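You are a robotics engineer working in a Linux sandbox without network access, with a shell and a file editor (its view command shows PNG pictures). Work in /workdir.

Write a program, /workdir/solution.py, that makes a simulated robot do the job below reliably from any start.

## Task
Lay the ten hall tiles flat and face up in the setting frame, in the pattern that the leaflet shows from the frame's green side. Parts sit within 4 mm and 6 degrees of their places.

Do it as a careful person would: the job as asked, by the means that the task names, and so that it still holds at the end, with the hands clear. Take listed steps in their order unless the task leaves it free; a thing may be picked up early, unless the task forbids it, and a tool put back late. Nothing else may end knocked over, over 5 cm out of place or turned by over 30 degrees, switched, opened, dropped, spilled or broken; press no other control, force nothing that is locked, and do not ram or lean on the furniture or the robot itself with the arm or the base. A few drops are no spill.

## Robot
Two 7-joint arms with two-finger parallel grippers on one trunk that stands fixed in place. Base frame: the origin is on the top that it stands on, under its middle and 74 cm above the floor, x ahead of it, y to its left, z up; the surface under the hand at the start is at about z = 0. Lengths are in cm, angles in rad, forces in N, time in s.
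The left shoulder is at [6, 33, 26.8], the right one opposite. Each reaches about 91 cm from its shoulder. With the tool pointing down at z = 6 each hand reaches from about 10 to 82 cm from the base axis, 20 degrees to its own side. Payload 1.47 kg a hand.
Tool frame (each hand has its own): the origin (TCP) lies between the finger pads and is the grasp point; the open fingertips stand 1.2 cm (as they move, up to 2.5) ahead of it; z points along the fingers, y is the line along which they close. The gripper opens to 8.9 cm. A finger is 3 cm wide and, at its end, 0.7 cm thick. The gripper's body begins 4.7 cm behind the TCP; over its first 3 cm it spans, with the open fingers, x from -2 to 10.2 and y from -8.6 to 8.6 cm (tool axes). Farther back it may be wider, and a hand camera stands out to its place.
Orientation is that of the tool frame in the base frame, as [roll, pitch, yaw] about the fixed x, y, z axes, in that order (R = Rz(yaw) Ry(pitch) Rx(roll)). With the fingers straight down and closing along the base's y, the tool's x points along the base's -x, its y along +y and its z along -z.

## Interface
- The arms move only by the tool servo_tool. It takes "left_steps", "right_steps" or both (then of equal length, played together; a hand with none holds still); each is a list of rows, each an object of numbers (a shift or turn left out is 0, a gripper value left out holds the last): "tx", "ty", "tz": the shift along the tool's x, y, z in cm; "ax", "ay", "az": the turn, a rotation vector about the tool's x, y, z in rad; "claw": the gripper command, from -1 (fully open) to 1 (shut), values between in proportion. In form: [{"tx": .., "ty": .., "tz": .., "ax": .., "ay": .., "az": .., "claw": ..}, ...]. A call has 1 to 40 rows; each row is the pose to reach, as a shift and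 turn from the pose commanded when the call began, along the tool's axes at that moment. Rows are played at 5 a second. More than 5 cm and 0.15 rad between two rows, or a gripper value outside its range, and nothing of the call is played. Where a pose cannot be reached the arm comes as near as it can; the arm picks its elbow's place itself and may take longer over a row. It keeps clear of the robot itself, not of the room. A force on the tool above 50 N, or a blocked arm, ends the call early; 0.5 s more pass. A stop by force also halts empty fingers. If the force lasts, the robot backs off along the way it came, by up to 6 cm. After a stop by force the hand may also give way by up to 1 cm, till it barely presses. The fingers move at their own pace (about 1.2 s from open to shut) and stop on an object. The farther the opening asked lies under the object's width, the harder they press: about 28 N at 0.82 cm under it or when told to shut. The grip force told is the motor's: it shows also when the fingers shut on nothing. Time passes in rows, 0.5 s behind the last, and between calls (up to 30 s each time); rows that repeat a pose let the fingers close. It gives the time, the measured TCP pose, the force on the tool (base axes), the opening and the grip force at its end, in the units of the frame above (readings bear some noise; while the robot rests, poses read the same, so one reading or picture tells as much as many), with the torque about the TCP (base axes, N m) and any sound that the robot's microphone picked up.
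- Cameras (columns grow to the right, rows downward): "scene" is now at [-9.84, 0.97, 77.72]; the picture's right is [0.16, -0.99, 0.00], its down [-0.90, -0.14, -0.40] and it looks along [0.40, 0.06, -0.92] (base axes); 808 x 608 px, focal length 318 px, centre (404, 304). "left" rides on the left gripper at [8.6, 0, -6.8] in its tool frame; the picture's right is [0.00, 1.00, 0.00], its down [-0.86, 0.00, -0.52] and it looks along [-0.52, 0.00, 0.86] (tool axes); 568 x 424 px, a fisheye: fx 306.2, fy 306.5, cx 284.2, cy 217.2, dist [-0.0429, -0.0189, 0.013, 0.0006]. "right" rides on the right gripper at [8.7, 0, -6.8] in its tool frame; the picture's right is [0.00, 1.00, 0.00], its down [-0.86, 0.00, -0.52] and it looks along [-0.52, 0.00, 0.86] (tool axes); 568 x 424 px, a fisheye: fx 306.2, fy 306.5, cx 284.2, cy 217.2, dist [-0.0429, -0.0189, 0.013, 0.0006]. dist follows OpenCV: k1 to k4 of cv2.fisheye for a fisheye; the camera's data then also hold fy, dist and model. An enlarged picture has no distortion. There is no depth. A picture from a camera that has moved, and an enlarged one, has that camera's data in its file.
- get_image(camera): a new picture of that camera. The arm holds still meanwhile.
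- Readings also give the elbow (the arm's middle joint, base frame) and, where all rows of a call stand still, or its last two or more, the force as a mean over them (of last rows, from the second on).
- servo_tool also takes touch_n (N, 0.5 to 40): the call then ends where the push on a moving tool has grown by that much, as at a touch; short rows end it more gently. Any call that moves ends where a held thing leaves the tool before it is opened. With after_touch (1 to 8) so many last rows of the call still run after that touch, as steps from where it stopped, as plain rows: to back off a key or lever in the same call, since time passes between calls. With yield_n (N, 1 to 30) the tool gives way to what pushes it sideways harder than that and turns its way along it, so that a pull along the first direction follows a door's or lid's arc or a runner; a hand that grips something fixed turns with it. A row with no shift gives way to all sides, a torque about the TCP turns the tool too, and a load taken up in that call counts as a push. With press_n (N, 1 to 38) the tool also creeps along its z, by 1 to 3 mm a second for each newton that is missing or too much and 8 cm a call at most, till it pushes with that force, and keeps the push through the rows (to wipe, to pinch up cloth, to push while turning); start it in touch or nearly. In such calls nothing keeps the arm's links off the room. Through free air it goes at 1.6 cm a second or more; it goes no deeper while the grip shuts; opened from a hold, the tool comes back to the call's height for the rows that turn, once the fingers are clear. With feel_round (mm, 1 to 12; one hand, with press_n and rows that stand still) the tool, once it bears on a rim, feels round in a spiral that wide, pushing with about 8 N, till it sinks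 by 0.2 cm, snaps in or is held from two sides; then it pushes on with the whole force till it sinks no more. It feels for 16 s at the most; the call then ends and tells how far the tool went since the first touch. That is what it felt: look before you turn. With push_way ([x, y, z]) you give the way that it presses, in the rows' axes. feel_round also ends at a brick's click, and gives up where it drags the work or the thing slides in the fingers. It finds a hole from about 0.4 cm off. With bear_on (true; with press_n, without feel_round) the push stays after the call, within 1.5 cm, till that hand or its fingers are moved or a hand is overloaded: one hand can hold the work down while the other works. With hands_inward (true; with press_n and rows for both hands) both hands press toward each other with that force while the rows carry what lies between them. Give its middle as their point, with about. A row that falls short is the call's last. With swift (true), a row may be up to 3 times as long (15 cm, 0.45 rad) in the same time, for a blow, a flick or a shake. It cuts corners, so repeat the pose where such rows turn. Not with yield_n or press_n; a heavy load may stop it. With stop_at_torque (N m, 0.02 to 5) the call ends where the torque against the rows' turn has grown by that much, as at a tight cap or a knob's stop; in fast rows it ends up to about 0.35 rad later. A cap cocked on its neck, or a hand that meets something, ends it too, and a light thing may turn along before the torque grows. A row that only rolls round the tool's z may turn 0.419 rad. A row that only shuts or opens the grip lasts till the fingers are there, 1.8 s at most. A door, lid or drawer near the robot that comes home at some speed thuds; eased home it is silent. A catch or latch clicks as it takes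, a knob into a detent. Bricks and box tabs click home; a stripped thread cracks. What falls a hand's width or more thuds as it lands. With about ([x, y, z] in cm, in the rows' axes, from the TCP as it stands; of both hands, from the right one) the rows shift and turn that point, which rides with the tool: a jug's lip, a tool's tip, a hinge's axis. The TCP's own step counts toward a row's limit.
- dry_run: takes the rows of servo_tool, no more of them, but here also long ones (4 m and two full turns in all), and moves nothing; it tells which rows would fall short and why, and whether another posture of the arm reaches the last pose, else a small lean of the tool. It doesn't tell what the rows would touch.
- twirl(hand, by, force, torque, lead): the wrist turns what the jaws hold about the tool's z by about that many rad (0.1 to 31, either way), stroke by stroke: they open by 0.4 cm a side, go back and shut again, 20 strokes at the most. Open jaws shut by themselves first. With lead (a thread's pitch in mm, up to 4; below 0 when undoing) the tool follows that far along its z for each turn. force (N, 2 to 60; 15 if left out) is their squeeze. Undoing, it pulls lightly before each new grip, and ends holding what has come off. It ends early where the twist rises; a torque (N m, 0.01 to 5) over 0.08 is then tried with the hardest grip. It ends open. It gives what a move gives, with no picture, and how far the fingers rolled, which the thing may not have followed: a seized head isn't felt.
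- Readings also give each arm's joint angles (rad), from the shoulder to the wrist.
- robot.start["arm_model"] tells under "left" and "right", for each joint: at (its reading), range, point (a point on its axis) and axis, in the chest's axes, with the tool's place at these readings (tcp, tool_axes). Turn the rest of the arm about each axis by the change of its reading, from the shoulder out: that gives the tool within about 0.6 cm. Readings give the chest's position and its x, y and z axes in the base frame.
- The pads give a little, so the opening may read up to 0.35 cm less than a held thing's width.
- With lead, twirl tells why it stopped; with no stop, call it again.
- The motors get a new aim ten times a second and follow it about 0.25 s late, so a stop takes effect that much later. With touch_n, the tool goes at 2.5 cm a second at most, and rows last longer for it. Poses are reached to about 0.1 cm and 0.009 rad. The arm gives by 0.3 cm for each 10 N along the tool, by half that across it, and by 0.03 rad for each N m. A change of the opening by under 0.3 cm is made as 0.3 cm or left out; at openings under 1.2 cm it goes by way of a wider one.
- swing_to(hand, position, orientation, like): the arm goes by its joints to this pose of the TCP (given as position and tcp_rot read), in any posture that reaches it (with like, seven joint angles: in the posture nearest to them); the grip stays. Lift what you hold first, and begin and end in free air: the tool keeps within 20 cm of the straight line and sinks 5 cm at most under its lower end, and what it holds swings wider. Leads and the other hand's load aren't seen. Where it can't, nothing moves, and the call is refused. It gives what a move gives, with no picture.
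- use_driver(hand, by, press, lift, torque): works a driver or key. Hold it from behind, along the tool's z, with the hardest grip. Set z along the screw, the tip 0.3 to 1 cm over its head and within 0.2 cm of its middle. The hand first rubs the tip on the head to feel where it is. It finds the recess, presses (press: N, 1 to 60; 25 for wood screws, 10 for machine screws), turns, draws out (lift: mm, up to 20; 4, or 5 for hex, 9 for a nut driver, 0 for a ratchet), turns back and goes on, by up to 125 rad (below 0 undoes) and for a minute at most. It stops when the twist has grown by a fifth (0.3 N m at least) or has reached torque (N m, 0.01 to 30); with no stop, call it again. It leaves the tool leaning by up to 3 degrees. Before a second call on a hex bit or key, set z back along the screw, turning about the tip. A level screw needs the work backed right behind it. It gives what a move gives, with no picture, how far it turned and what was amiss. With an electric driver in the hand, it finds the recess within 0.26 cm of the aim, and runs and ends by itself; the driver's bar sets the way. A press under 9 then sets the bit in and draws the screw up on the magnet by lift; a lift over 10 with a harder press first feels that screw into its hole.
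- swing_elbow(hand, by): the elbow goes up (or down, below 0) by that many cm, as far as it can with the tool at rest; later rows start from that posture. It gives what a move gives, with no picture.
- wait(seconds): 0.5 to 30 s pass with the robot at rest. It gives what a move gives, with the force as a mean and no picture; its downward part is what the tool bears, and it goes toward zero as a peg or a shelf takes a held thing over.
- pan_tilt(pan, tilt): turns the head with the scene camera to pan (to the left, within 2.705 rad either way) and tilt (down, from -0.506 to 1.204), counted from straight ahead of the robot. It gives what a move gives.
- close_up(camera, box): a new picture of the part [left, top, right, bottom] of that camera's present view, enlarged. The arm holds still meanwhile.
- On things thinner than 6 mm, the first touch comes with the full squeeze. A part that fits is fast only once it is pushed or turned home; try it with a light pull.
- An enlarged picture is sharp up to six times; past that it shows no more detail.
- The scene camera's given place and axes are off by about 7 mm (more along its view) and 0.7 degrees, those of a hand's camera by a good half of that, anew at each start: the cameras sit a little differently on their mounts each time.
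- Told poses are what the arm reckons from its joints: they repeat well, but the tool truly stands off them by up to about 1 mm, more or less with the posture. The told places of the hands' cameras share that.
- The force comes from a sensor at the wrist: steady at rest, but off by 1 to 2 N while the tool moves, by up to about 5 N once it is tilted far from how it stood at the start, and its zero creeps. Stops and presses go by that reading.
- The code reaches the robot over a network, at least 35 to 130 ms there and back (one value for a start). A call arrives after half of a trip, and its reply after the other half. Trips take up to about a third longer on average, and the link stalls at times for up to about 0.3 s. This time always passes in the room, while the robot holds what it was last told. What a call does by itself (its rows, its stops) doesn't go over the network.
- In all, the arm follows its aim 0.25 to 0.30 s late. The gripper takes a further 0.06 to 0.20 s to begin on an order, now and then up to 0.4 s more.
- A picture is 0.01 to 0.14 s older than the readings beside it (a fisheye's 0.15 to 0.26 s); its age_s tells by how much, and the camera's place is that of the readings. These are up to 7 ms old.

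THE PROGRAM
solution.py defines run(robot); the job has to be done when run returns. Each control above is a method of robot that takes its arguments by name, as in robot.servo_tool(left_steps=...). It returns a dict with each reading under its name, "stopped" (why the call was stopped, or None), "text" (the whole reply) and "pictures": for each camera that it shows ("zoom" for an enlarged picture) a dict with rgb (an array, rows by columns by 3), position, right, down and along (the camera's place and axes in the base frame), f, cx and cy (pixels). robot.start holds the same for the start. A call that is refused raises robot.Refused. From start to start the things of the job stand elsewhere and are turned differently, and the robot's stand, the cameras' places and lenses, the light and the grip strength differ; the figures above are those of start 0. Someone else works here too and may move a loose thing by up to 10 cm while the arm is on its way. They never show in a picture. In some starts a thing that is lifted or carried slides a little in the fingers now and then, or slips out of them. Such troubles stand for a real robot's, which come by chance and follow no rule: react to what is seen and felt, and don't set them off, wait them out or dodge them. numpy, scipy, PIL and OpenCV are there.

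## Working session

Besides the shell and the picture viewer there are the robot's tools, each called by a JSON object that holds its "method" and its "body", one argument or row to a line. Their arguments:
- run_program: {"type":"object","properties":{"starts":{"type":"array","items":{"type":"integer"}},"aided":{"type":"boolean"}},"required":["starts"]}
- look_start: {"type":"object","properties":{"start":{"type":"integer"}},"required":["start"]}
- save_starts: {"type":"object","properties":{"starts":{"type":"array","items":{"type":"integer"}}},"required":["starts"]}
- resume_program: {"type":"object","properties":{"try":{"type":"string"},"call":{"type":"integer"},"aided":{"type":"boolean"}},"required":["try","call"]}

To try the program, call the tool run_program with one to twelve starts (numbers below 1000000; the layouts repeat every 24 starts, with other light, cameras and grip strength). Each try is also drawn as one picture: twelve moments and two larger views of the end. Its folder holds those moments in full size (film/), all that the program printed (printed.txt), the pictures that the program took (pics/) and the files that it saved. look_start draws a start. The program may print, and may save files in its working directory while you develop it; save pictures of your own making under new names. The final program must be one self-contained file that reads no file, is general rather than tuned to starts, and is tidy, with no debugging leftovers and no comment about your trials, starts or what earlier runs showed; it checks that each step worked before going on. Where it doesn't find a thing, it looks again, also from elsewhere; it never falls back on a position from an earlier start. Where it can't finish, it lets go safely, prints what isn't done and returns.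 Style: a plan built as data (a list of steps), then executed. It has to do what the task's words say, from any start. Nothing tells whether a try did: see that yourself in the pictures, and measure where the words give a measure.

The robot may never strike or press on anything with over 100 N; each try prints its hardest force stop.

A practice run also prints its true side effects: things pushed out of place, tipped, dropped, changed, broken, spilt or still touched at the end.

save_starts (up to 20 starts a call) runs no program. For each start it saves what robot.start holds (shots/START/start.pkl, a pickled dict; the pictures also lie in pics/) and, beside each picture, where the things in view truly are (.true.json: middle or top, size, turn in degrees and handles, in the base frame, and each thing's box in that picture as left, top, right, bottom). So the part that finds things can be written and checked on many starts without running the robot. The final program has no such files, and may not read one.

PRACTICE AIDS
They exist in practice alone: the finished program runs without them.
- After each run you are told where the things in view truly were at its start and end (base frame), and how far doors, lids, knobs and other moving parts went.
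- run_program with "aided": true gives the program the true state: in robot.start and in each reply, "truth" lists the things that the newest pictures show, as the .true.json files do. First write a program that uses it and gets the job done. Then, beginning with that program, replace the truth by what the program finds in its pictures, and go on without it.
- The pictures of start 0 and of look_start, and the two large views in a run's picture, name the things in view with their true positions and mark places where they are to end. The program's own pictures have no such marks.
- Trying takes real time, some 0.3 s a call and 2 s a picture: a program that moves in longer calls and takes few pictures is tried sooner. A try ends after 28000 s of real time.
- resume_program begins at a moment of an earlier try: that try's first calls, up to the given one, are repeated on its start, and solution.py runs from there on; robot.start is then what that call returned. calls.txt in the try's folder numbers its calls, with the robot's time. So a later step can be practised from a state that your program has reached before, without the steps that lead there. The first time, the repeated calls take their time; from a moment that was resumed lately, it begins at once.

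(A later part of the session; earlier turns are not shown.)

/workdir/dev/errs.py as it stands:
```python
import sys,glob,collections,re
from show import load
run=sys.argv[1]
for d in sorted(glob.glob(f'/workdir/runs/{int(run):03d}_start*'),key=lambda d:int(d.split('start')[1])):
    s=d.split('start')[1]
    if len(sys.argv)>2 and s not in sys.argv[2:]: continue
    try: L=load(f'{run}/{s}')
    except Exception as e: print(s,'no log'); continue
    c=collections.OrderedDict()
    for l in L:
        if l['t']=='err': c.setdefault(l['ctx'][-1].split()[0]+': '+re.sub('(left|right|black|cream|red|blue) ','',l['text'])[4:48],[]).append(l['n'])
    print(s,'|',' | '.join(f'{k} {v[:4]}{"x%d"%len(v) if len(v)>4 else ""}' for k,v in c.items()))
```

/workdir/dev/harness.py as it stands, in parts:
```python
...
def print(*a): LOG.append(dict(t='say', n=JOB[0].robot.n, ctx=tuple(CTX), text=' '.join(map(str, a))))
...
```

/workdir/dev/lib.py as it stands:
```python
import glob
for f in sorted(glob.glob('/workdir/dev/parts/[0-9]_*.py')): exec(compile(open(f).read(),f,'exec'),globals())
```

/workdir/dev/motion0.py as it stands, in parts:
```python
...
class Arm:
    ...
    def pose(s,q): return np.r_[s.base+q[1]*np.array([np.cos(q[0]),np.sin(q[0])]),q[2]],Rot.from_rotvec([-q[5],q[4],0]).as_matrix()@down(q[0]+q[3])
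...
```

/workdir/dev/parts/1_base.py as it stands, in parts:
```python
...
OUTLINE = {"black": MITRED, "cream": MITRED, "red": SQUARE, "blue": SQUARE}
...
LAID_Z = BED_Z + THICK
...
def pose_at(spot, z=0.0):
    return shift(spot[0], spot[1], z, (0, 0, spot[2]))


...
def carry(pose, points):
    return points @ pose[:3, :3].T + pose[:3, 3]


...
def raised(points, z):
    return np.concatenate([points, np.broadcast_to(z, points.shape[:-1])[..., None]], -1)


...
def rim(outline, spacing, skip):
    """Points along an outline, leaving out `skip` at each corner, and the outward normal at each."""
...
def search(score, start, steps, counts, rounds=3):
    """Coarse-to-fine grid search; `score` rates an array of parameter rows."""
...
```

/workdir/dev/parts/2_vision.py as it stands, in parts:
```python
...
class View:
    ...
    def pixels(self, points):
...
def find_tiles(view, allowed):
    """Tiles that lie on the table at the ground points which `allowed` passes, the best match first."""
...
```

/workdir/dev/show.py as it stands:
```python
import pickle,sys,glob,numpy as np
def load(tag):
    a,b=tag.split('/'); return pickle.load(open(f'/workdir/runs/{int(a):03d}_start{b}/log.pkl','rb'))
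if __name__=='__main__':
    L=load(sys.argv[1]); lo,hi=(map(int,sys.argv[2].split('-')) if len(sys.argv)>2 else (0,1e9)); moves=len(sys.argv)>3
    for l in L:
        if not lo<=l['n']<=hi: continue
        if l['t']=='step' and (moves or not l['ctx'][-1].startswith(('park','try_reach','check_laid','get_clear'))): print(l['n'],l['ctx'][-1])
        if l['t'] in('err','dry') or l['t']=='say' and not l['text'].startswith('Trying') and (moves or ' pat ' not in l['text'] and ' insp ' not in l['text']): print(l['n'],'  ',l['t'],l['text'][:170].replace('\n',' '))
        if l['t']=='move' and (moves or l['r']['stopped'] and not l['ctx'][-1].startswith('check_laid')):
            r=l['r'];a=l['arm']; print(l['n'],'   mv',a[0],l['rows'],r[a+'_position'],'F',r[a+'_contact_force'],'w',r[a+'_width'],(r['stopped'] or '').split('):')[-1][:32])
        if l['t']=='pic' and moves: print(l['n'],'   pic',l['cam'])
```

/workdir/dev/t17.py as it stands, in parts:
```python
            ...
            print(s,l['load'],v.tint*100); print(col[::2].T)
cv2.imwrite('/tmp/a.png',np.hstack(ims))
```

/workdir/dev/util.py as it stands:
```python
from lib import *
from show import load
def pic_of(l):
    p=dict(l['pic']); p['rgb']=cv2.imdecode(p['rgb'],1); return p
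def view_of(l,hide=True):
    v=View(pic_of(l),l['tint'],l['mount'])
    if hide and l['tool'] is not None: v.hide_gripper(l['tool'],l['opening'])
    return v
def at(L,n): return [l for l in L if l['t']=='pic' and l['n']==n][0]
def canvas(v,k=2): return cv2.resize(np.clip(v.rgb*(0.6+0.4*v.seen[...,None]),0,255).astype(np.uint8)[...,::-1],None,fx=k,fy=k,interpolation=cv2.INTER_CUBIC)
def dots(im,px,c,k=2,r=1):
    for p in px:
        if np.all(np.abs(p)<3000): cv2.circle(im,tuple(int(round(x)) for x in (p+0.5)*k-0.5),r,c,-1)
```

{"method": "run_program", "body": {
  "starts": [0,2,4,10,14,15],
  "aided": true
}}

```text
start 0: the program ran to its end; ended at 579 s after 426 calls; force stops 0; side effects: none; picture: runs/015_start0/film.png
truly, at the start (base frame, cm): tile setting frame middle [33.8, 0.6, 1.3], turned -89.0 degrees; red flower tile middle [41.4, -28.7, 0.8], turned -85.0 degrees; black mitred tile middle [13.2, 7.5, 0.8], turned -152.0 degrees; black mitred tile middle [21.2, -35.3, 0.8], turned 54.0 degrees; cream mitred tile middle [32.6, -20.1, 0.8], turned 150.0 degrees; cream mitred tile middle [31.0, 43.2, 0.8], turned 141.0 degrees; blue flower tile middle [19.6, 45.9, 0.8], turned -165.0 degrees; cream mitred tile middle [8.6, 24.3, 0.8], turned 173.0 degrees; cream mitred tile middle [14.2, -4.8, 0.8], turned 154.0 degrees; black mitred tile middle [36.0, 24.3, 0.8], turned 32.0 degrees; black mitred tile middle [13.7, -21.2, 0.8], turned 132.0 degrees; hall tile leaflet middle [62.0, -2.2, 13.3], turned -95.0 degrees; tile sealer tub middle [66.0, 57.0, 3.8], turned -76.0 degrees
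truly, at the end (base frame, cm): tile setting frame middle [33.8, 0.6, 1.3], turned -89.0 degrees; red flower tile middle [33.8, 6.1, 2.7], turned 91.0 degrees; black mitred tile middle [37.6, 6.1, 2.7], turned 91.0 degrees; black mitred tile middle [33.9, -8.6, 2.7], turned 1.0 degrees; cream mitred tile middle [33.8, 2.2, 2.7], turned 0.0 degrees; cream mitred tile middle [33.8, -0.9, 2.7], turned -179.0 degrees; blue flower tile middle [33.9, -4.8, 2.7], turned 91.0 degrees; cream mitred tile middle [37.8, -4.6, 2.7], turned 91.0 degrees; cream mitred tile middle [29.9, 6.0, 2.7], turned -89.0 degrees; black mitred tile middle [33.8, 9.9, 2.7], turned -179.0 degrees; black mitred tile middle [30.1, -4.7, 2.7], turned -88.0 degrees
laid 10 dry 63 cpu 38 setbacks 1 []

start 2: the program ran to its end; ended at 624 s after 438 calls; force stops 0; side effects: none; picture: runs/015_start2/film.png
truly, at the start (base frame, cm): tile setting frame middle [35.9, -9.8, 1.3], turned -89.0 degrees; red flower tile middle [32.5, -41.8, 0.8], turned -39.0 degrees; black mitred tile middle [22.0, 34.0, 0.8], turned 174.0 degrees; black mitred tile middle [29.0, -49.9, 0.8], turned 20.0 degrees; cream mitred tile middle [18.5, -16.4, 0.8], turned 169.0 degrees; cream mitred tile middle [30.6, 25.9, 0.8], turned 6.0 degrees; blue flower tile middle [7.3, 10.5, 0.8], turned -170.0 degrees; cream mitred tile middle [19.6, 6.0, 0.8], turned -117.0 degrees; cream mitred tile middle [23.2, -32.4, 0.8], turned 110.0 degrees; black mitred tile middle [33.4, 11.2, 0.8], turned -26.0 degrees; black mitred tile middle [45.6, -42.4, 0.8], turned 132.0 degrees; hall tile leaflet middle [60.1, -9.7, 13.3], turned -88.0 degrees
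truly, at the end (base frame, cm): tile setting frame middle [35.9, -9.8, 1.3], turned -89.0 degrees; red flower tile middle [35.8, -4.3, 2.7], turned -88.0 degrees; black mitred tile middle [32.2, -15.2, 2.7], turned -88.0 degrees; black mitred tile middle [36.2, -19.0, 2.7], turned 0.0 degrees; cream mitred tile middle [35.9, -8.2, 2.7], turned 1.0 degrees; cream mitred tile middle [36.0, -11.3, 2.7], turned -179.0 degrees; blue flower tile middle [36.1, -15.2, 2.7], turned 91.0 degrees; cream mitred tile middle [32.0, -4.4, 2.7], turned -89.0 degrees; cream mitred tile middle [39.9, -15.0, 2.7], turned 91.0 degrees; black mitred tile middle [35.8, -0.5, 2.7], turned -179.0 degrees; black mitred tile middle [39.7, -4.3, 2.7], turned 91.0 degrees
laid 10 dry 70 cpu 37 setbacks 2 []

start 4: the program ran to its end; ended at 510 s after 371 calls; force stops 0; side effects: none; picture: runs/015_start4/film.png
truly, at the start (base frame, cm): tile setting frame middle [33.1, 5.3, 1.3], turned -88.0 degrees; red flower tile middle [20.1, -19.0, 0.8], turned -99.0 degrees; black mitred tile middle [13.8, 6.4, 0.8], turned 63.0 degrees; black mitred tile middle [41.3, -16.5, 0.8], turned 153.0 degrees; cream mitred tile middle [44.3, -33.5, 0.8], turned 0.0 degrees; cream mitred tile middle [45.2, 32.3, 0.8], turned -106.0 degrees; blue flower tile middle [14.9, 20.8, 0.8], turned 58.0 degrees; cream mitred tile middle [19.8, 38.1, 0.8], turned 83.0 degrees; cream mitred tile middle [26.6, -35.3, 0.8], turned 56.0 degrees; black mitred tile middle [13.6, -9.9, 0.8], turned 152.0 degrees; black mitred tile middle [41.3, -45.0, 0.8], turned 36.0 degrees; hall tile leaflet middle [59.9, -8.9, 13.3], turned -86.0 degrees
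truly, at the end (base frame, cm): tile setting frame middle [33.1, 5.3, 1.3], turned -88.0 degrees; red flower tile middle [33.0, 10.9, 2.7], turned 92.0 degrees; black mitred tile middle [36.8, 11.1, 2.7], turned 92.0 degrees; black mitred tile middle [33.6, -3.9, 2.7], turned 2.0 degrees; cream mitred tile middle [33.1, 3.8, 2.7], turned -178.0 degrees; cream mitred tile middle [33.2, 7.1, 2.7], turned 2.0 degrees; blue flower tile middle [33.4, -0.1, 2.7], turned -88.0 degrees; cream mitred tile middle [37.2, 0.3, 2.7], turned 92.0 degrees; cream mitred tile middle [29.1, 10.5, 2.7], turned -88.0 degrees; black mitred tile middle [32.7, 14.6, 2.7], turned -178.0 degrees; black mitred tile middle [29.5, -0.1, 2.7], turned -88.0 degrees
laid 10 dry 51 cpu 18 setbacks 0 []

start 10: the program ran to its end; ended at 513 s after 368 calls; force stops 0; side effects: none; picture: runs/015_start10/film.png
truly, at the start (base frame, cm): tile setting frame middle [32.6, 23.8, 1.3], turned -95.0 degrees; red flower tile middle [51.9, -6.5, 0.8], turned 60.0 degrees; black mitred tile middle [32.7, 66.3, 0.8], turned -79.0 degrees; black mitred tile middle [12.5, 6.8, 0.8], turned 66.0 degrees; cream mitred tile middle [45.7, 2.7, 0.8], turned 166.0 degrees; cream mitred tile middle [15.0, 62.6, 0.8], turned -20.0 degrees; blue flower tile middle [42.7, 62.5, 0.8], turned 165.0 degrees; cream mitred tile middle [23.5, 45.9, 0.8], turned -43.0 degrees; cream mitred tile middle [26.0, -13.4, 0.8], turned 92.0 degrees; black mitred tile middle [52.1, 28.6, 0.8], turned 102.0 degrees; black mitred tile middle [33.7, -19.7, 0.8], turned 67.0 degrees; hall tile leaflet middle [67.2, 26.2, 13.3], turned -93.0 degrees
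truly, at the end (base frame, cm): tile setting frame middle [32.7, 23.8, 1.3], turned -95.0 degrees; red flower tile middle [33.1, 29.3, 2.7], turned -95.0 degrees; black mitred tile middle [33.4, 33.1, 2.7], turned 175.0 degrees; black mitred tile middle [37.0, 29.0, 2.7], turned 86.0 degrees; cream mitred tile middle [36.1, 18.2, 2.7], turned 85.0 degrees; cream mitred tile middle [32.6, 22.3, 2.7], turned 175.0 degrees; blue flower tile middle [32.3, 18.5, 2.7], turned 84.0 degrees; cream mitred tile middle [32.9, 25.4, 2.7], turned -4.0 degrees; cream mitred tile middle [29.4, 29.6, 2.7], turned -95.0 degrees; black mitred tile middle [28.4, 18.6, 2.7], turned -95.0 degrees; black mitred tile middle [32.0, 14.7, 2.7], turned -5.0 degrees
laid 10 dry 53 cpu 30 setbacks 2 []

start 14: the program ran to its end; ended at 579 s after 418 calls; force stops 0; side effects: none; picture: runs/015_start14/film.png
truly, at the start (base frame, cm): tile setting frame middle [32.8, 14.2, 1.3], turned -88.0 degrees; red flower tile middle [44.3, -20.8, 0.8], turned -152.0 degrees; black mitred tile middle [31.3, 35.8, 0.8], turned 118.0 degrees; black mitred tile middle [43.2, -10.2, 0.8], turned -117.0 degrees; cream mitred tile middle [30.7, -8.6, 0.8], turned -95.0 degrees; cream mitred tile middle [21.7, 43.1, 0.8], turned -43.0 degrees; blue flower tile middle [48.7, 48.7, 0.8], turned -13.0 degrees; cream mitred tile middle [19.7, -16.0, 0.8], turned 43.0 degrees; black mitred tile middle [15.7, 26.9, 0.8], turned -117.0 degrees; black mitred tile middle [36.1, -33.0, 0.8], turned 44.0 degrees; hall tile leaflet middle [58.8, 8.6, 13.3], turned -87.0 degrees
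truly, at the end (base frame, cm): tile setting frame middle [32.8, 14.2, 1.3], turned -88.0 degrees; red flower tile middle [32.8, 19.7, 2.7], turned -89.0 degrees; black mitred tile middle [32.7, 23.6, 2.7], turned -178.0 degrees; black mitred tile middle [36.6, 19.9, 2.7], turned 92.0 degrees; cream mitred tile middle [32.9, 15.9, 2.7], turned 3.0 degrees; cream mitred tile middle [32.9, 12.8, 2.7], turned -178.0 degrees; blue flower tile middle [33.1, 9.0, 2.7], turned -178.0 degrees; cream mitred tile middle [36.9, 9.2, 2.7], turned 92.0 degrees; cream mitred tile middle [28.9, 19.5, 2.7], turned -87.0 degrees; black mitred tile middle [29.1, 8.9, 2.7], turned -89.0 degrees; black mitred tile middle [33.3, 5.2, 2.7], turned 1.0 degrees
laid 10 dry 64 cpu 34 setbacks 2 []

start 15: the program ran to its end; ended at 570 s after 403 calls; force stops 0; side effects: none; picture: runs/015_start15/film.png
truly, at the start (base frame, cm): tile setting frame middle [32.1, -11.5, 1.3], turned 99.0 degrees; red flower tile middle [16.2, -21.5, 0.8], turned 176.0 degrees; black mitred tile middle [9.9, 10.6, 0.8], turned 87.0 degrees; black mitred tile middle [16.4, -42.0, 0.8], turned -117.0 degrees; cream mitred tile middle [36.1, -55.4, 0.8], turned -99.0 degrees; cream mitred tile middle [25.1, 31.3, 0.8], turned 50.0 degrees; blue flower tile middle [45.8, 23.4, 0.8], turned 80.0 degrees; cream mitred tile middle [18.0, 16.5, 0.8], turned -84.0 degrees; cream mitred tile middle [32.9, -36.4, 0.8], turned 77.0 degrees; black mitred tile middle [32.9, 11.7, 0.8], turned -1.0 degrees; black mitred tile middle [30.0, -52.7, 0.8], turned -88.0 degrees; hall tile leaflet middle [61.7, -0.6, 13.3], turned -94.0 degrees
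truly, at the end (base frame, cm): tile setting frame middle [32.1, -11.5, 1.3], turned 99.0 degrees; red flower tile middle [32.9, -17.0, 2.7], turned -80.0 degrees; black mitred tile middle [30.3, -2.4, 2.7], turned -170.0 degrees; black mitred tile middle [36.4, -32.1, 0.8], turned -11.0 degrees; cream mitred tile middle [27.3, -6.9, 2.7], turned -80.0 degrees; cream mitred tile middle [32.0, -10.0, 2.7], turned 9.0 degrees; blue flower tile middle [31.2, -6.2, 2.7], turned 8.0 degrees; cream mitred tile middle [32.1, -13.0, 2.7], turned -170.0 degrees; cream mitred tile middle [36.7, -16.1, 2.7], turned 100.0 degrees; black mitred tile middle [33.7, -20.7, 2.7], turned 10.0 degrees; black mitred tile middle [29.1, -17.7, 2.7], turned -81.0 degrees
laid 9 dry 63 cpu 41 setbacks 2 ['Stopped: no black tile can be brought to the near slot of the right bay.', 'Not laid: near slot of the right bay']
```

```bash
cd /workdir; ls runs/015_start15 runs/015_start15/film | head -40; cat runs/015_start15/printed.txt | head; cd dev; python3 errs.py 15; python3 show.py 15/15 | tail -30
```

```text
runs/015_start15:
calls.txt
film
film.png
log.pkl
pics
printed.txt
solution.py

runs/015_start15/film:
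00_0s.png
01_24s.png
02_52s.png
03_77s.png
04_113s.png
05_142s.png
06_199s.png
07_250s.png
08_347s.png
09_429s.png
10_538s.png
11_570s.png
laid 9 dry 63 cpu 41 setbacks 2 ['Stopped: no black tile can be brought to the near slot of the right bay.', 'Not laid: near slot of the right bay']
0 | take: grip on the tile failed [46]
2 | set_in: arm was stopped on its way [51, 136]
4 | 
10 | take: grip on the tile failed [154] | take: arm was stopped on its way [209]
14 | set_in: arm was stopped on its way [156] | take: tile is not where it was [212]
15 | take: fingers met something beside the tile [45] | set_in: arm was stopped on its way [363]
124 drag r red(16.3,-21.6,1.6 t0 e0 s0.83) T T
131    mv r 13 [16.21, -21.61, 4.07] F [0.4, -1.2, 0.2] w 0.0  the force on the tool changed b
135 calibrate l
156 take red(17.8,-18.0,1.6 t0 e0 s0.91) l/180/0.0
166 set_in left-middle l/180/0.0
182 take cream(18.2,16.0,1.6 t0 e0 s0.91) l/0/0.0
192 set_in left-right l/0/0.0
210 take cream(32.8,-37.1,1.6 t0 e0 s0.86) r/0/0.0
220 set_in left-near r/0/0.0
236 take cream(25.4,31.1,1.6 t0 e0 s0.85) r/0/0.0
246 set_in right-left r/0/0.0
261 take cream(36.0,-55.4,1.6 t0 e0 s1.00) r/180/0.0
271 set_in right-far r/180/0.0
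279    mv r 8 [27.5, -6.64, 5.36] F [0.1, -0.1, 0.5] w 2.48  the force on the tool changed b
288 take blue(45.8,23.4,1.6 t0 e0 s1.00) r/90/0.0
298 set_in right-middle r/270/0.0
316 take black(9.9,10.7,1.6 t0 e0 s1.00) r/0/0.0
326 set_in right-right r/0/0.0
341 drag r black(16.5,-41.9,1.6 t0 e0 s0.98) T T
348    mv r 12 [16.55, -41.92, 4.06] F [0.2, 2.4, 8.1] w 0.0  the force on the tool changed b
351 take black(19.3,-48.4,1.6 t0 e0 s0.98) r/0/0.0
361 set_in right-near r/0/0.0
363    mv r 30 [36.73, -33.88, 8.55] F [0.1, 0.0, 0.5] w 1.45  the held thing left the tool; t
363    err the right arm was stopped on its way
364 find_near black [36.7, -33.9]
376 hunt black
376 survey 
399    say Stopped: no black tile can be brought to the near slot of the right bay.
399 give_up 
403    say Not laid: near slot of the right bay
```

View /workdir/runs/015_start15/film.png

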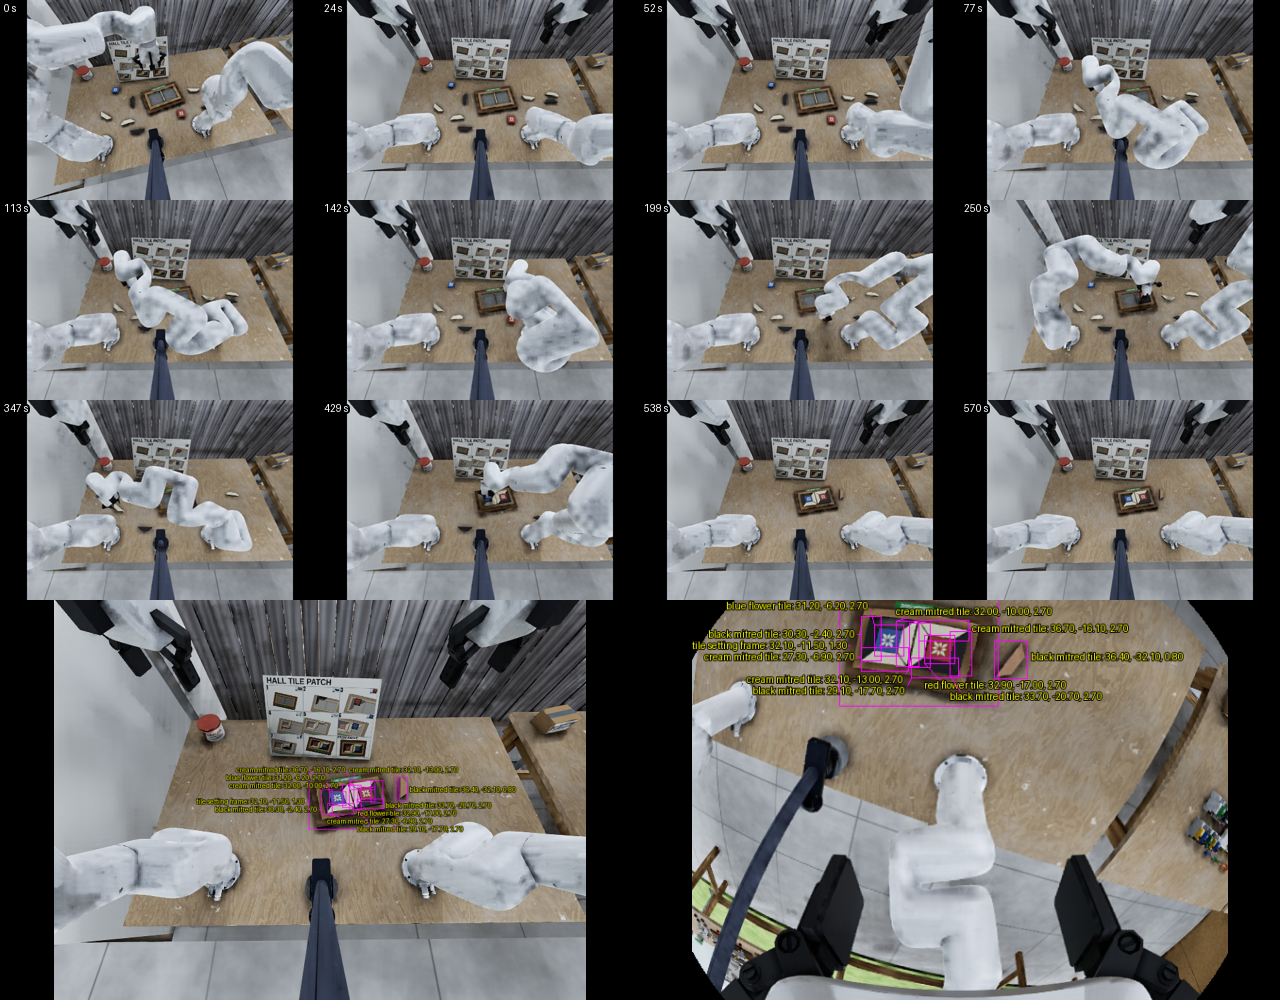

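```bash
cd /workdir/dev; cat > pics.py <<'E'
# usage: pics.py 12/1:286 12/0:427 ...  -> /tmp/a.png with held tile (green) and laid tiles (yellow) drawn
from util import *
import sys
ims=[]; cache={}
plain='-p' in sys.argv
for a in [a for a in sys.argv[1:] if a[0]!='-']:
    tag,n=a.split(':'); L=cache.get(tag) or cache.setdefault(tag,load(tag)); l=[l for l in L if l['t']=='pic' and l['n']>=int(n)][0]; v=view_of(l); v.seen[:]=1; k=1.6; im=canvas(v,k)
    pat=L[-1]['pattern']
    if l['load'] and not plain:
        dots(im,v.pixels(carry(l['tool']@l['held'],raised(rim(OUTLINE[l['load']],0.3,0)[0],0))),(0,255,0),k)
    for slot,spot in l['laid'].items() if not plain else ():
        dots(im,v.pixels(carry(pose_at(l['frame'])@pose_at(spot,LAID_Z),raised(rim(OUTLINE[pat[slot]],0.4,0)[0],0))),(0,255,255),k)
    cv2.putText(im,tag+':%d'%l['n'],(10,30),0,1,(255,255,255),2); ims.append(cv2.resize(im,(908,678) if len(sys.argv)<7 else (680,508)))
w=2 if len(sys.argv)<7 else 3
while len(ims)%w and len(ims)>1: ims.append(ims[0]*0)
cv2.imwrite('/tmp/a.png',np.vstack([np.hstack(ims[i:i+w]) for i in range(0,len(ims),w)]))
E
python3 show.py 15/15 351-376 m; python3 pics.py 15/15:364 15/15:369 15/15:373 15/15:357
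```

```text
351 take black(19.3,-48.4,1.6 t0 e0 s0.98) r/0/0.0
351 park l
353    mv r 4 [19.17, -48.36, 8.38] F [-0.2, 0.0, 0.8] w 4.83 
354    mv r 0 [19.21, -48.37, 8.33] F [0.0, 0.0, 0.5] w 4.83 
355    pic right
356    mv r 2 [19.01, -48.59, 5.31] F [0.0, 0.0, 0.5] w 4.83 
357    mv r 8 [19.07, -48.55, 3.5] F [0.0, 0.0, 0.5] w 4.83 
358    mv r 2 [19.06, -48.56, 3.5] F [0.0, 0.5, 1.0] w 2.48 
359    mv r 0 [19.06, -48.56, 3.5] F [0.1, 0.0, 0.5] w 2.48 
360    pic right
361    mv r 3 [18.99, -48.47, 8.46] F [0.2, 0.0, -0.2] w 2.48 
361 set_in right-near r/0/0.0
363    mv r 30 [36.73, -33.88, 8.55] F [0.1, 0.0, 0.5] w 1.45  the held thing left the tool; t
363    err the right arm was stopped on its way
363 get_clear 
364    mv r 2 [36.67, -33.91, 11.0] F [0.0, 0.2, 0.4] w 1.45 
364 find_near black [36.7, -33.9]
364 park l
366    mv r 15 [37.8, -31.62, 12.99] F [-0.2, 0.2, 0.4] w 8.88 
367    mv r 0 [37.82, -31.62, 13.0] F [0.0, 0.1, 0.5] w 8.88 
368    pic right
370    mv r 15 [34.21, -33.83, 13.0] F [0.0, 0.1, 0.3] w 8.88 
371    mv r 0 [34.26, -33.8, 13.01] F [0.0, 0.1, 0.4] w 8.88 
372    pic right
374    mv r 15 [37.67, -36.16, 12.96] F [0.0, 0.4, 0.3] w 8.88 
375    mv r 0 [37.66, -36.16, 12.96] F [0.3, 0.2, 0.4] w 8.88 
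376    pic right
376 hunt black
376 survey 
376 park l
376 park r
```

View /tmp/a.png

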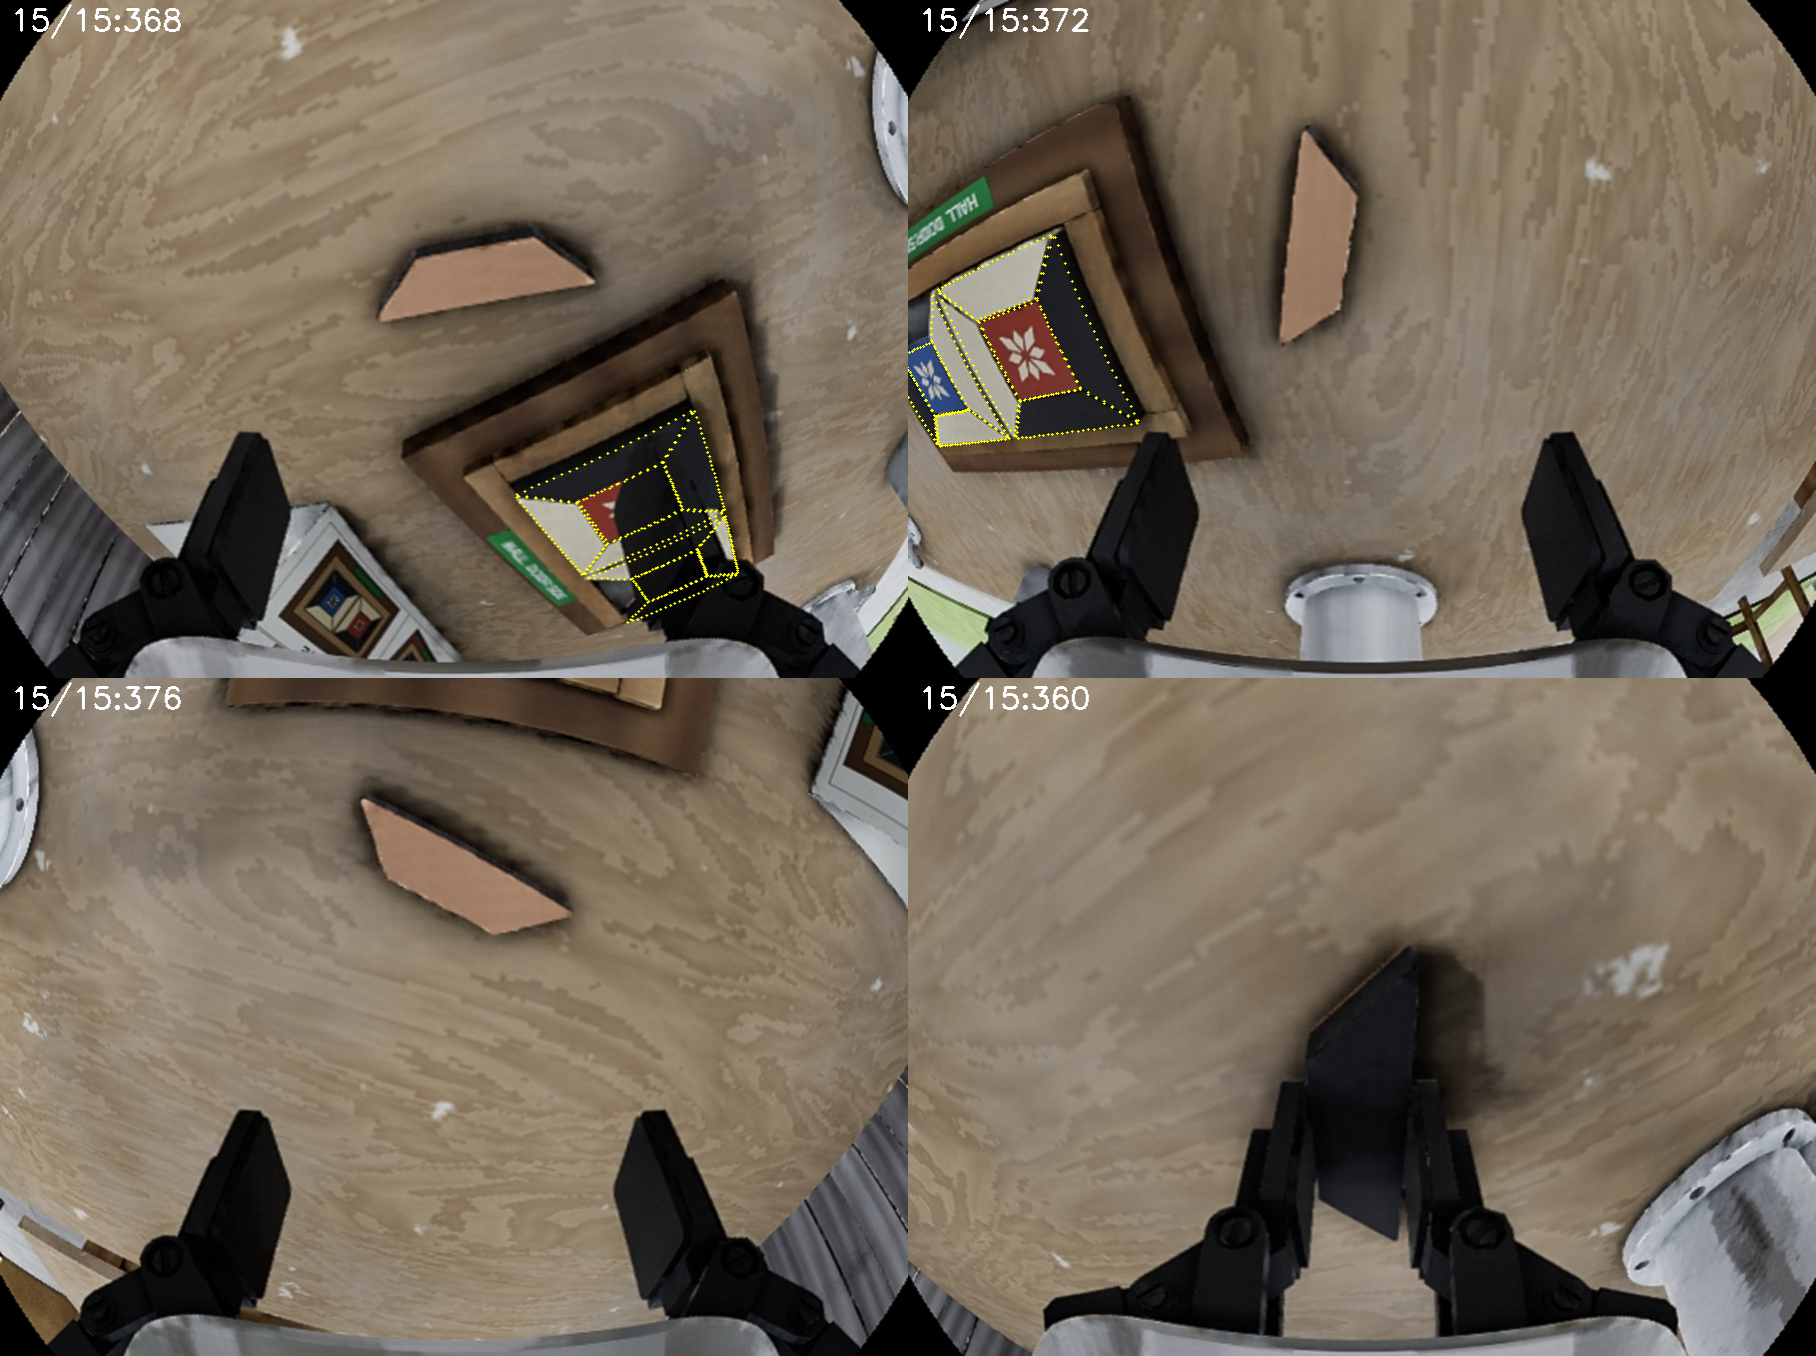

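```bash
cd /workdir/dev; cat > t19.py <<'E'
from util import *
import sys,glob
run=sys.argv[1]
pats=[];insp=[];errs={}
for d in sorted(glob.glob(f'/workdir/runs/{int(run):03d}_start*')):
    s=d.split('start')[1]; L=load(f'{run}/{s}'); last=None
    for l in L:
        if l['t']=='pic': last=l
        if l['t']=='say' and ' pat ' in l['text']: pats.append(float(l['text'].split()[-1]))
        if l['t']=='say' and ' insp ' in l['text']: insp.append((s,l['text']))
        if l['t']=='load' and last['truth']:
            T=l['tool']@l['held']; c=carry(T,np.array([0,0,-0.8]))
            t=min([t for t in last['truth'] if t['name'].startswith(l['kind'])] or [dict(centre=[99,99,99])],key=lambda t:np.linalg.norm(np.array(t['centre'])-c))
            e=(c-t['centre'])@l['tool'][:3,:3]
            errs.setdefault((l['kind'],l['what']),[]).append(e)
            if np.abs(e).max()>0.25: print(s,l['n'],l['kind'],l['what'],e.round(2),l['ok'],t.get('tilt'))
for k,v in errs.items(): v=np.array(v); v=v[np.abs(v).max(1)<2]; print(k,len(v),v.mean(0).round(2),v.std(0).round(2))
print(np.sort(pats).round(2).tolist())
sc=[(float(t.split('insp ')[1].split()[0]),s,t) for s,t in insp]
for x in sorted(sc)[:6]: print(x)
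import re
offs=[(np.hypot(*map(float,re.search(r'\[(.*?)\]',t).group(1).split())),s,t) for s,t in insp]
for x in sorted(offs)[-6:]: print(x[1:])
E
python3 t19.py 15; python3 - <<'E'
import sys; sys.path.insert(0,'/workdir/dev')
from util import *
L=load('15/15')
l=[l for l in L if l['t']=='pic'][-1]; print(l['n'],[(k,p[:3,3].round(1),round(s,2)) for k,p,s in l['tiles']]); print([t for t in l['truth'] if 'black' in t['name']])
for s in (2,10,14):
  L=load(f'15/{s}')
  for i,l in enumerate(L):
    if l['t']=='err' and 'stopped' in l['text']:
        m=[x for x in L[:i] if x['t']=='move'][-1]; p=[x for x in L[i:] if x['t']=='pic'][0]; k=[x for x in L[:i] if x['t']=='load'][-1]['kind']
        pos=np.array(m['r'][m['arm']+'_position']); t=min([t for t in p['truth'] if t['name'].startswith(k)],key=lambda t:np.linalg.norm(t['centre']-pos))
        print(s,l['n'],m['rows'],pos,m['r']['stopped'][:30],t)
E
```

```text
10 74 black learn [ 0.26 -0.08  0.  ] True 0
('black', 'learn') 24 [-0.08 -0.    0.  ] [0.09 0.06 0.  ]
('black', 'track') 22 [-0.11  0.    0.01] [0.06 0.06 0.05]
('red', 'learn') 7 [-0.1   0.02 -0.  ] [0.05 0.03 0.  ]
('red', 'track') 6 [-0.1   0.   -0.01] [0.06 0.03 0.03]
('cream', 'learn') 25 [-0.05  0.01 -0.  ] [0.05 0.07 0.  ]
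('cream', 'track') 24 [-0.05  0.01 -0.01] [0.05 0.05 0.04]
('blue', 'learn') 6 [-0.08  0.03 -0.  ] [0.06 0.05 0.  ]
('blue', 'track') 6 [-0.09 -0.02  0.  ] [0.05 0.04 0.01]
[0.01, 0.02, 0.02, 0.02, 0.02, 0.03, 0.03, 0.03, 0.03, 0.03, 0.03, 0.04, 0.04, 0.04, 0.04, 0.04, 0.04, 0.04, 0.04, 0.05, 0.05, 0.05, 0.05, 0.05, 0.05, 0.05, 0.05, 0.05, 0.05, 0.06, 0.06, 0.06, 0.06, 0.06, 0.06, 0.07, 0.07, 0.07, 0.07, 0.07, 0.08, 0.08, 0.08, 0.08, 0.08, 0.08, 0.08, 0.09, 0.09, 0.09, 0.09, 0.1, 0.1, 0.12, 0.17, 0.17, 0.18, 0.19, 0.2]
(0.58, '2', "('left', 'far') insp 0.58 [0.04 0.08] -0.005 [-0.13  0.09]")
(0.61, '2', "('left', 'right') insp 0.61 [0.03 0.06] 0.003 [-0.09  0.06]")
(0.62, '0', "('right', 'left') insp 0.62 [-0.11  0.04] 0.013 [-0.11 -0.03]")
(0.63, '10', "('right', 'left') insp 0.63 [-0.08  0.17] -0.002 [-0.01  0.01]")
(0.65, '2', "('right', 'left') insp 0.65 [-0.04  0.14] -0.004 [-0.09  0.02]")
(0.66, '2', "('left', 'left') insp 0.66 [ 0.08 -0.25] 0.024 [-0.15  0.  ]")
('4', "('left', 'far') insp 0.84 [-0.23  0.14] 0.001 [-0.19  0.09]")
('2', "('right', 'right') insp 0.87 [-0.03  0.27] -0.018 [-0.08  0.12]")
('0', "('right', 'far') insp 0.83 [-0.25  0.13] -0.002 [-0.16  0.08]")
('14', "('right', 'right') insp 0.87 [-0.15  0.25] -0.004 [-0.15  0.08]")
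('0', "('right', 'right') insp 0.86 [-0.1  0.3] -0.004 [-0.1   0.13]")
('4', "('left', 'right') insp 0.71 [-0.17  0.29] 0.014 [-0.04  0.12]")
399 [('cream', array([ 4.8, 16. ,  1.6]), np.float32(0.55))]
[{'name': 'black mitred tile', 'centre': [30.3, -2.4, 2.7], 'size': [9.8, 2.5, 1.6], 'yaw': -170.0, 'tilt': 0, 'foot_top_z': [1.9, 3.5]}, {'name': 'black mitred tile', 'centre': [36.4, -32.1, 0.8], 'size': [9.8, 2.5, 1.6], 'yaw': -11.0, 'tilt': 180, 'foot_top_z': [0.0, 1.6]}, {'name': 'black mitred tile', 'centre': [33.7, -20.7, 2.7], 'size': [9.8, 2.5, 1.6], 'yaw': 10.0, 'tilt': 0, 'foot_top_z': [1.9, 3.5]}, {'name': 'black mitred tile', 'centre': [29.1, -17.7, 2.7], 'size': [9.8, 2.5, 1.6], 'yaw': -81.0, 'tilt': 0, 'foot_top_z': [1.9, 3.5]}]
2 51 21 [35.76 -0.82  8.53] stopped in row 21 (right hand) {'name': 'black mitred tile', 'centre': [36.1, -1.5, 2.7], 'size': [9.8, 2.5, 1.6], 'yaw': -176.0, 'tilt': 0, 'foot_top_z': [1.9, 3.5]}
2 136 30 [ 39.45 -17.35   8.22] stopped in row 22 (right hand) {'name': 'red flower tile', 'centre': [39.4, -19.7, 3.4], 'size': [5.0, 5.0, 1.6], 'yaw': 104.0, 'tilt': 0, 'foot_top_z': [2.6, 4.2]}Traceback (most recent call last):
  File "<stdin>", line 11, in <module>
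TypeError: 'NoneType' object is not subscriptable
```

```bash
cd /workdir/dev; python3 show.py 15/15 376-399 m | cut -c1-90 | grep -v mv; python3 show.py 15/10 200-216 m | cut -c1-150;  python3 show.py 15/2 51-150 | cut -c1-150; python3 - <<'E'
import sys; sys.path.insert(0,'/workdir/dev')
from util import *
L=load('15/10')
for l in L:
    if l['t']=='move' and 205<l['n']<211: print(l['n'],l['text'][:200],l['r'][l['arm']+'_joint angles'],l['r'][l['arm']+'_elbow'])
E
```

```text
376    pic right
376 hunt black
376 survey 
376 park l
376 park r
379    pic scene
381    pic left
383    pic right
383 park r
387    pic left
387 park r
391    pic left
391 park r
395    pic left
395 park r
399    pic left
399    say Stopped: no black tile can be brought to the near slot of the right bay.
399 give_up 
399 get_clear 
200    mv l 1 [29.25, 29.7, 6.14] F [0.3, 0.7, -0.9] w 2.48 
201    mv l 2 [29.24, 29.69, 6.13] F [0.2, 0.7, 0.1] w 3.19 
202    mv l 1 [29.18, 29.7, 8.18] F [0.2, 1.0, 0.0] w 3.19 
202 check_laid left-near l
203    mv l 2 [29.23, 29.59, 7.93] F [0.2, 0.5, -0.5] w 0.0 
204    mv l 2 [29.24, 29.59, 7.94] F [0.3, 0.6, -0.5] w 0.0 
205    mv l 16 [29.29, 29.61, 5.89] F [-0.3, 1.0, 0.7] w 0.0  the force on the tool changed b
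205    say ('left', 'near') pat True 0.02
206    mv l 2 [29.22, 29.58, 8.46] F [0.1, 0.8, -0.4] w 0.0 
206 try_reach right-left l/180/0.0
206 park r
207 take cream(14.8,62.4,1.6 t0 e0 s1.00) l/180/0.0
207 park r
209    mv l 13 [25.76, 43.02, 8.42] F [-0.2, 1.0, -0.1] w 4.88 
209    err the left arm was stopped on its way
209 get_clear 
210    mv l 2 [25.79, 42.96, 11.03] F [0.5, 0.8, -0.1] w 4.88 
210 try_reach right-left l/180/0.0
210 park r
211 take cream(14.8,62.4,1.6 t0 e0 s1.00) l/180/0.0
211 park r
213    mv l 8 [14.92, 62.42, 8.55] F [0.6, 0.9, -0.2] w 4.88 
214    mv r 0 [26.31, -24.51, 55.98] F [0.0, -0.4, -0.4] w 8.88 
215    pic left
216    mv l 2 [14.91, 62.59, 5.24] F [0.3, 0.9, -0.2] w 4.88 
51    mv r 21 [35.76, -0.82, 8.53] F [0.1, 0.0, 0.4] w 1.44  the held thing left the tool; t
51    err the right arm was stopped on its way
52 find_near black [35.8, -0.8]
64 shove r black(35.8,0.2,2.3 t43 e-1 s0.54) T T
69    mv r 12 [35.81, -1.34, 5.95] F [0.2, 0.0, 0.6] w 0.0  the force on the tool changed b
71 find_near black [34.6, 0.7]
83 settle left-left r black(35.1,-1.1,3.6 t9 e0 s0.64) T T
88    mv r 12 [35.2, -1.02, 5.97] F [0.0, -0.2, 0.8] w 0.0  the force on the tool changed b
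95 take black(45.6,-42.3,1.6 t0 e0 s0.83) r/180/0.0
105 set_in left-far r/180/0.0
124 take red(32.5,-41.7,1.6 t0 e0 s0.89) r/0/0.0
134 set_in left-middle r/90/0.0
136    mv r 30 [39.45, -17.35, 8.22] F [-0.1, 0.0, 0.1] w 3.96  the held thing left the tool; t
136    err the right arm was stopped on its way
137 find_near red [39.4, -17.4]
149 take_stray red(39.4,-19.7,4.3 t2 e0 s0.85) r/180/0.0
206  [-2.473, 0.714, 2.48, 3.007, -0.585, 0.826, 2.037] [-4.61, 45.51, 51.7]
209  [-3.065, 0.82, 2.419, 3.04, -0.667, 0.895, 1.955] [-12.41, 37.89, 49.68]
210  [-2.971, 0.976, 2.388, 2.995, -0.698, 1.084, 2.021] [-15.19, 40.3, 46.39]
```

```bash
cd /workdir/dev; python3 pics.py 15/15:399 15/2:56 15/2:60 15/2:64 -p; python3 - <<'E'
import sys; sys.path.insert(0,'/workdir/dev')
from util import *
L=load('15/15')
l=at(L,399); v=view_of(l)
for t in find_tiles(v,lambda p:np.ones(p.shape[:-1],bool)): print(t.kind,t.pose[:3,3].round(1),round(t.score,2),round(t.blur,2),v.pixels(t.pose[:3,3])*1.6)
E
```

```text
blue [31.2 -7.9  1.6] 0.75 0.19 [800.4963772   77.19950972]
black [-2.3 -5.8  1.6] 0.55 0.33 [807.3923397  397.08519737]
cream [-4.7 59.8  1.6] 0.54 0.44 [297.97094879 568.65414935]
```

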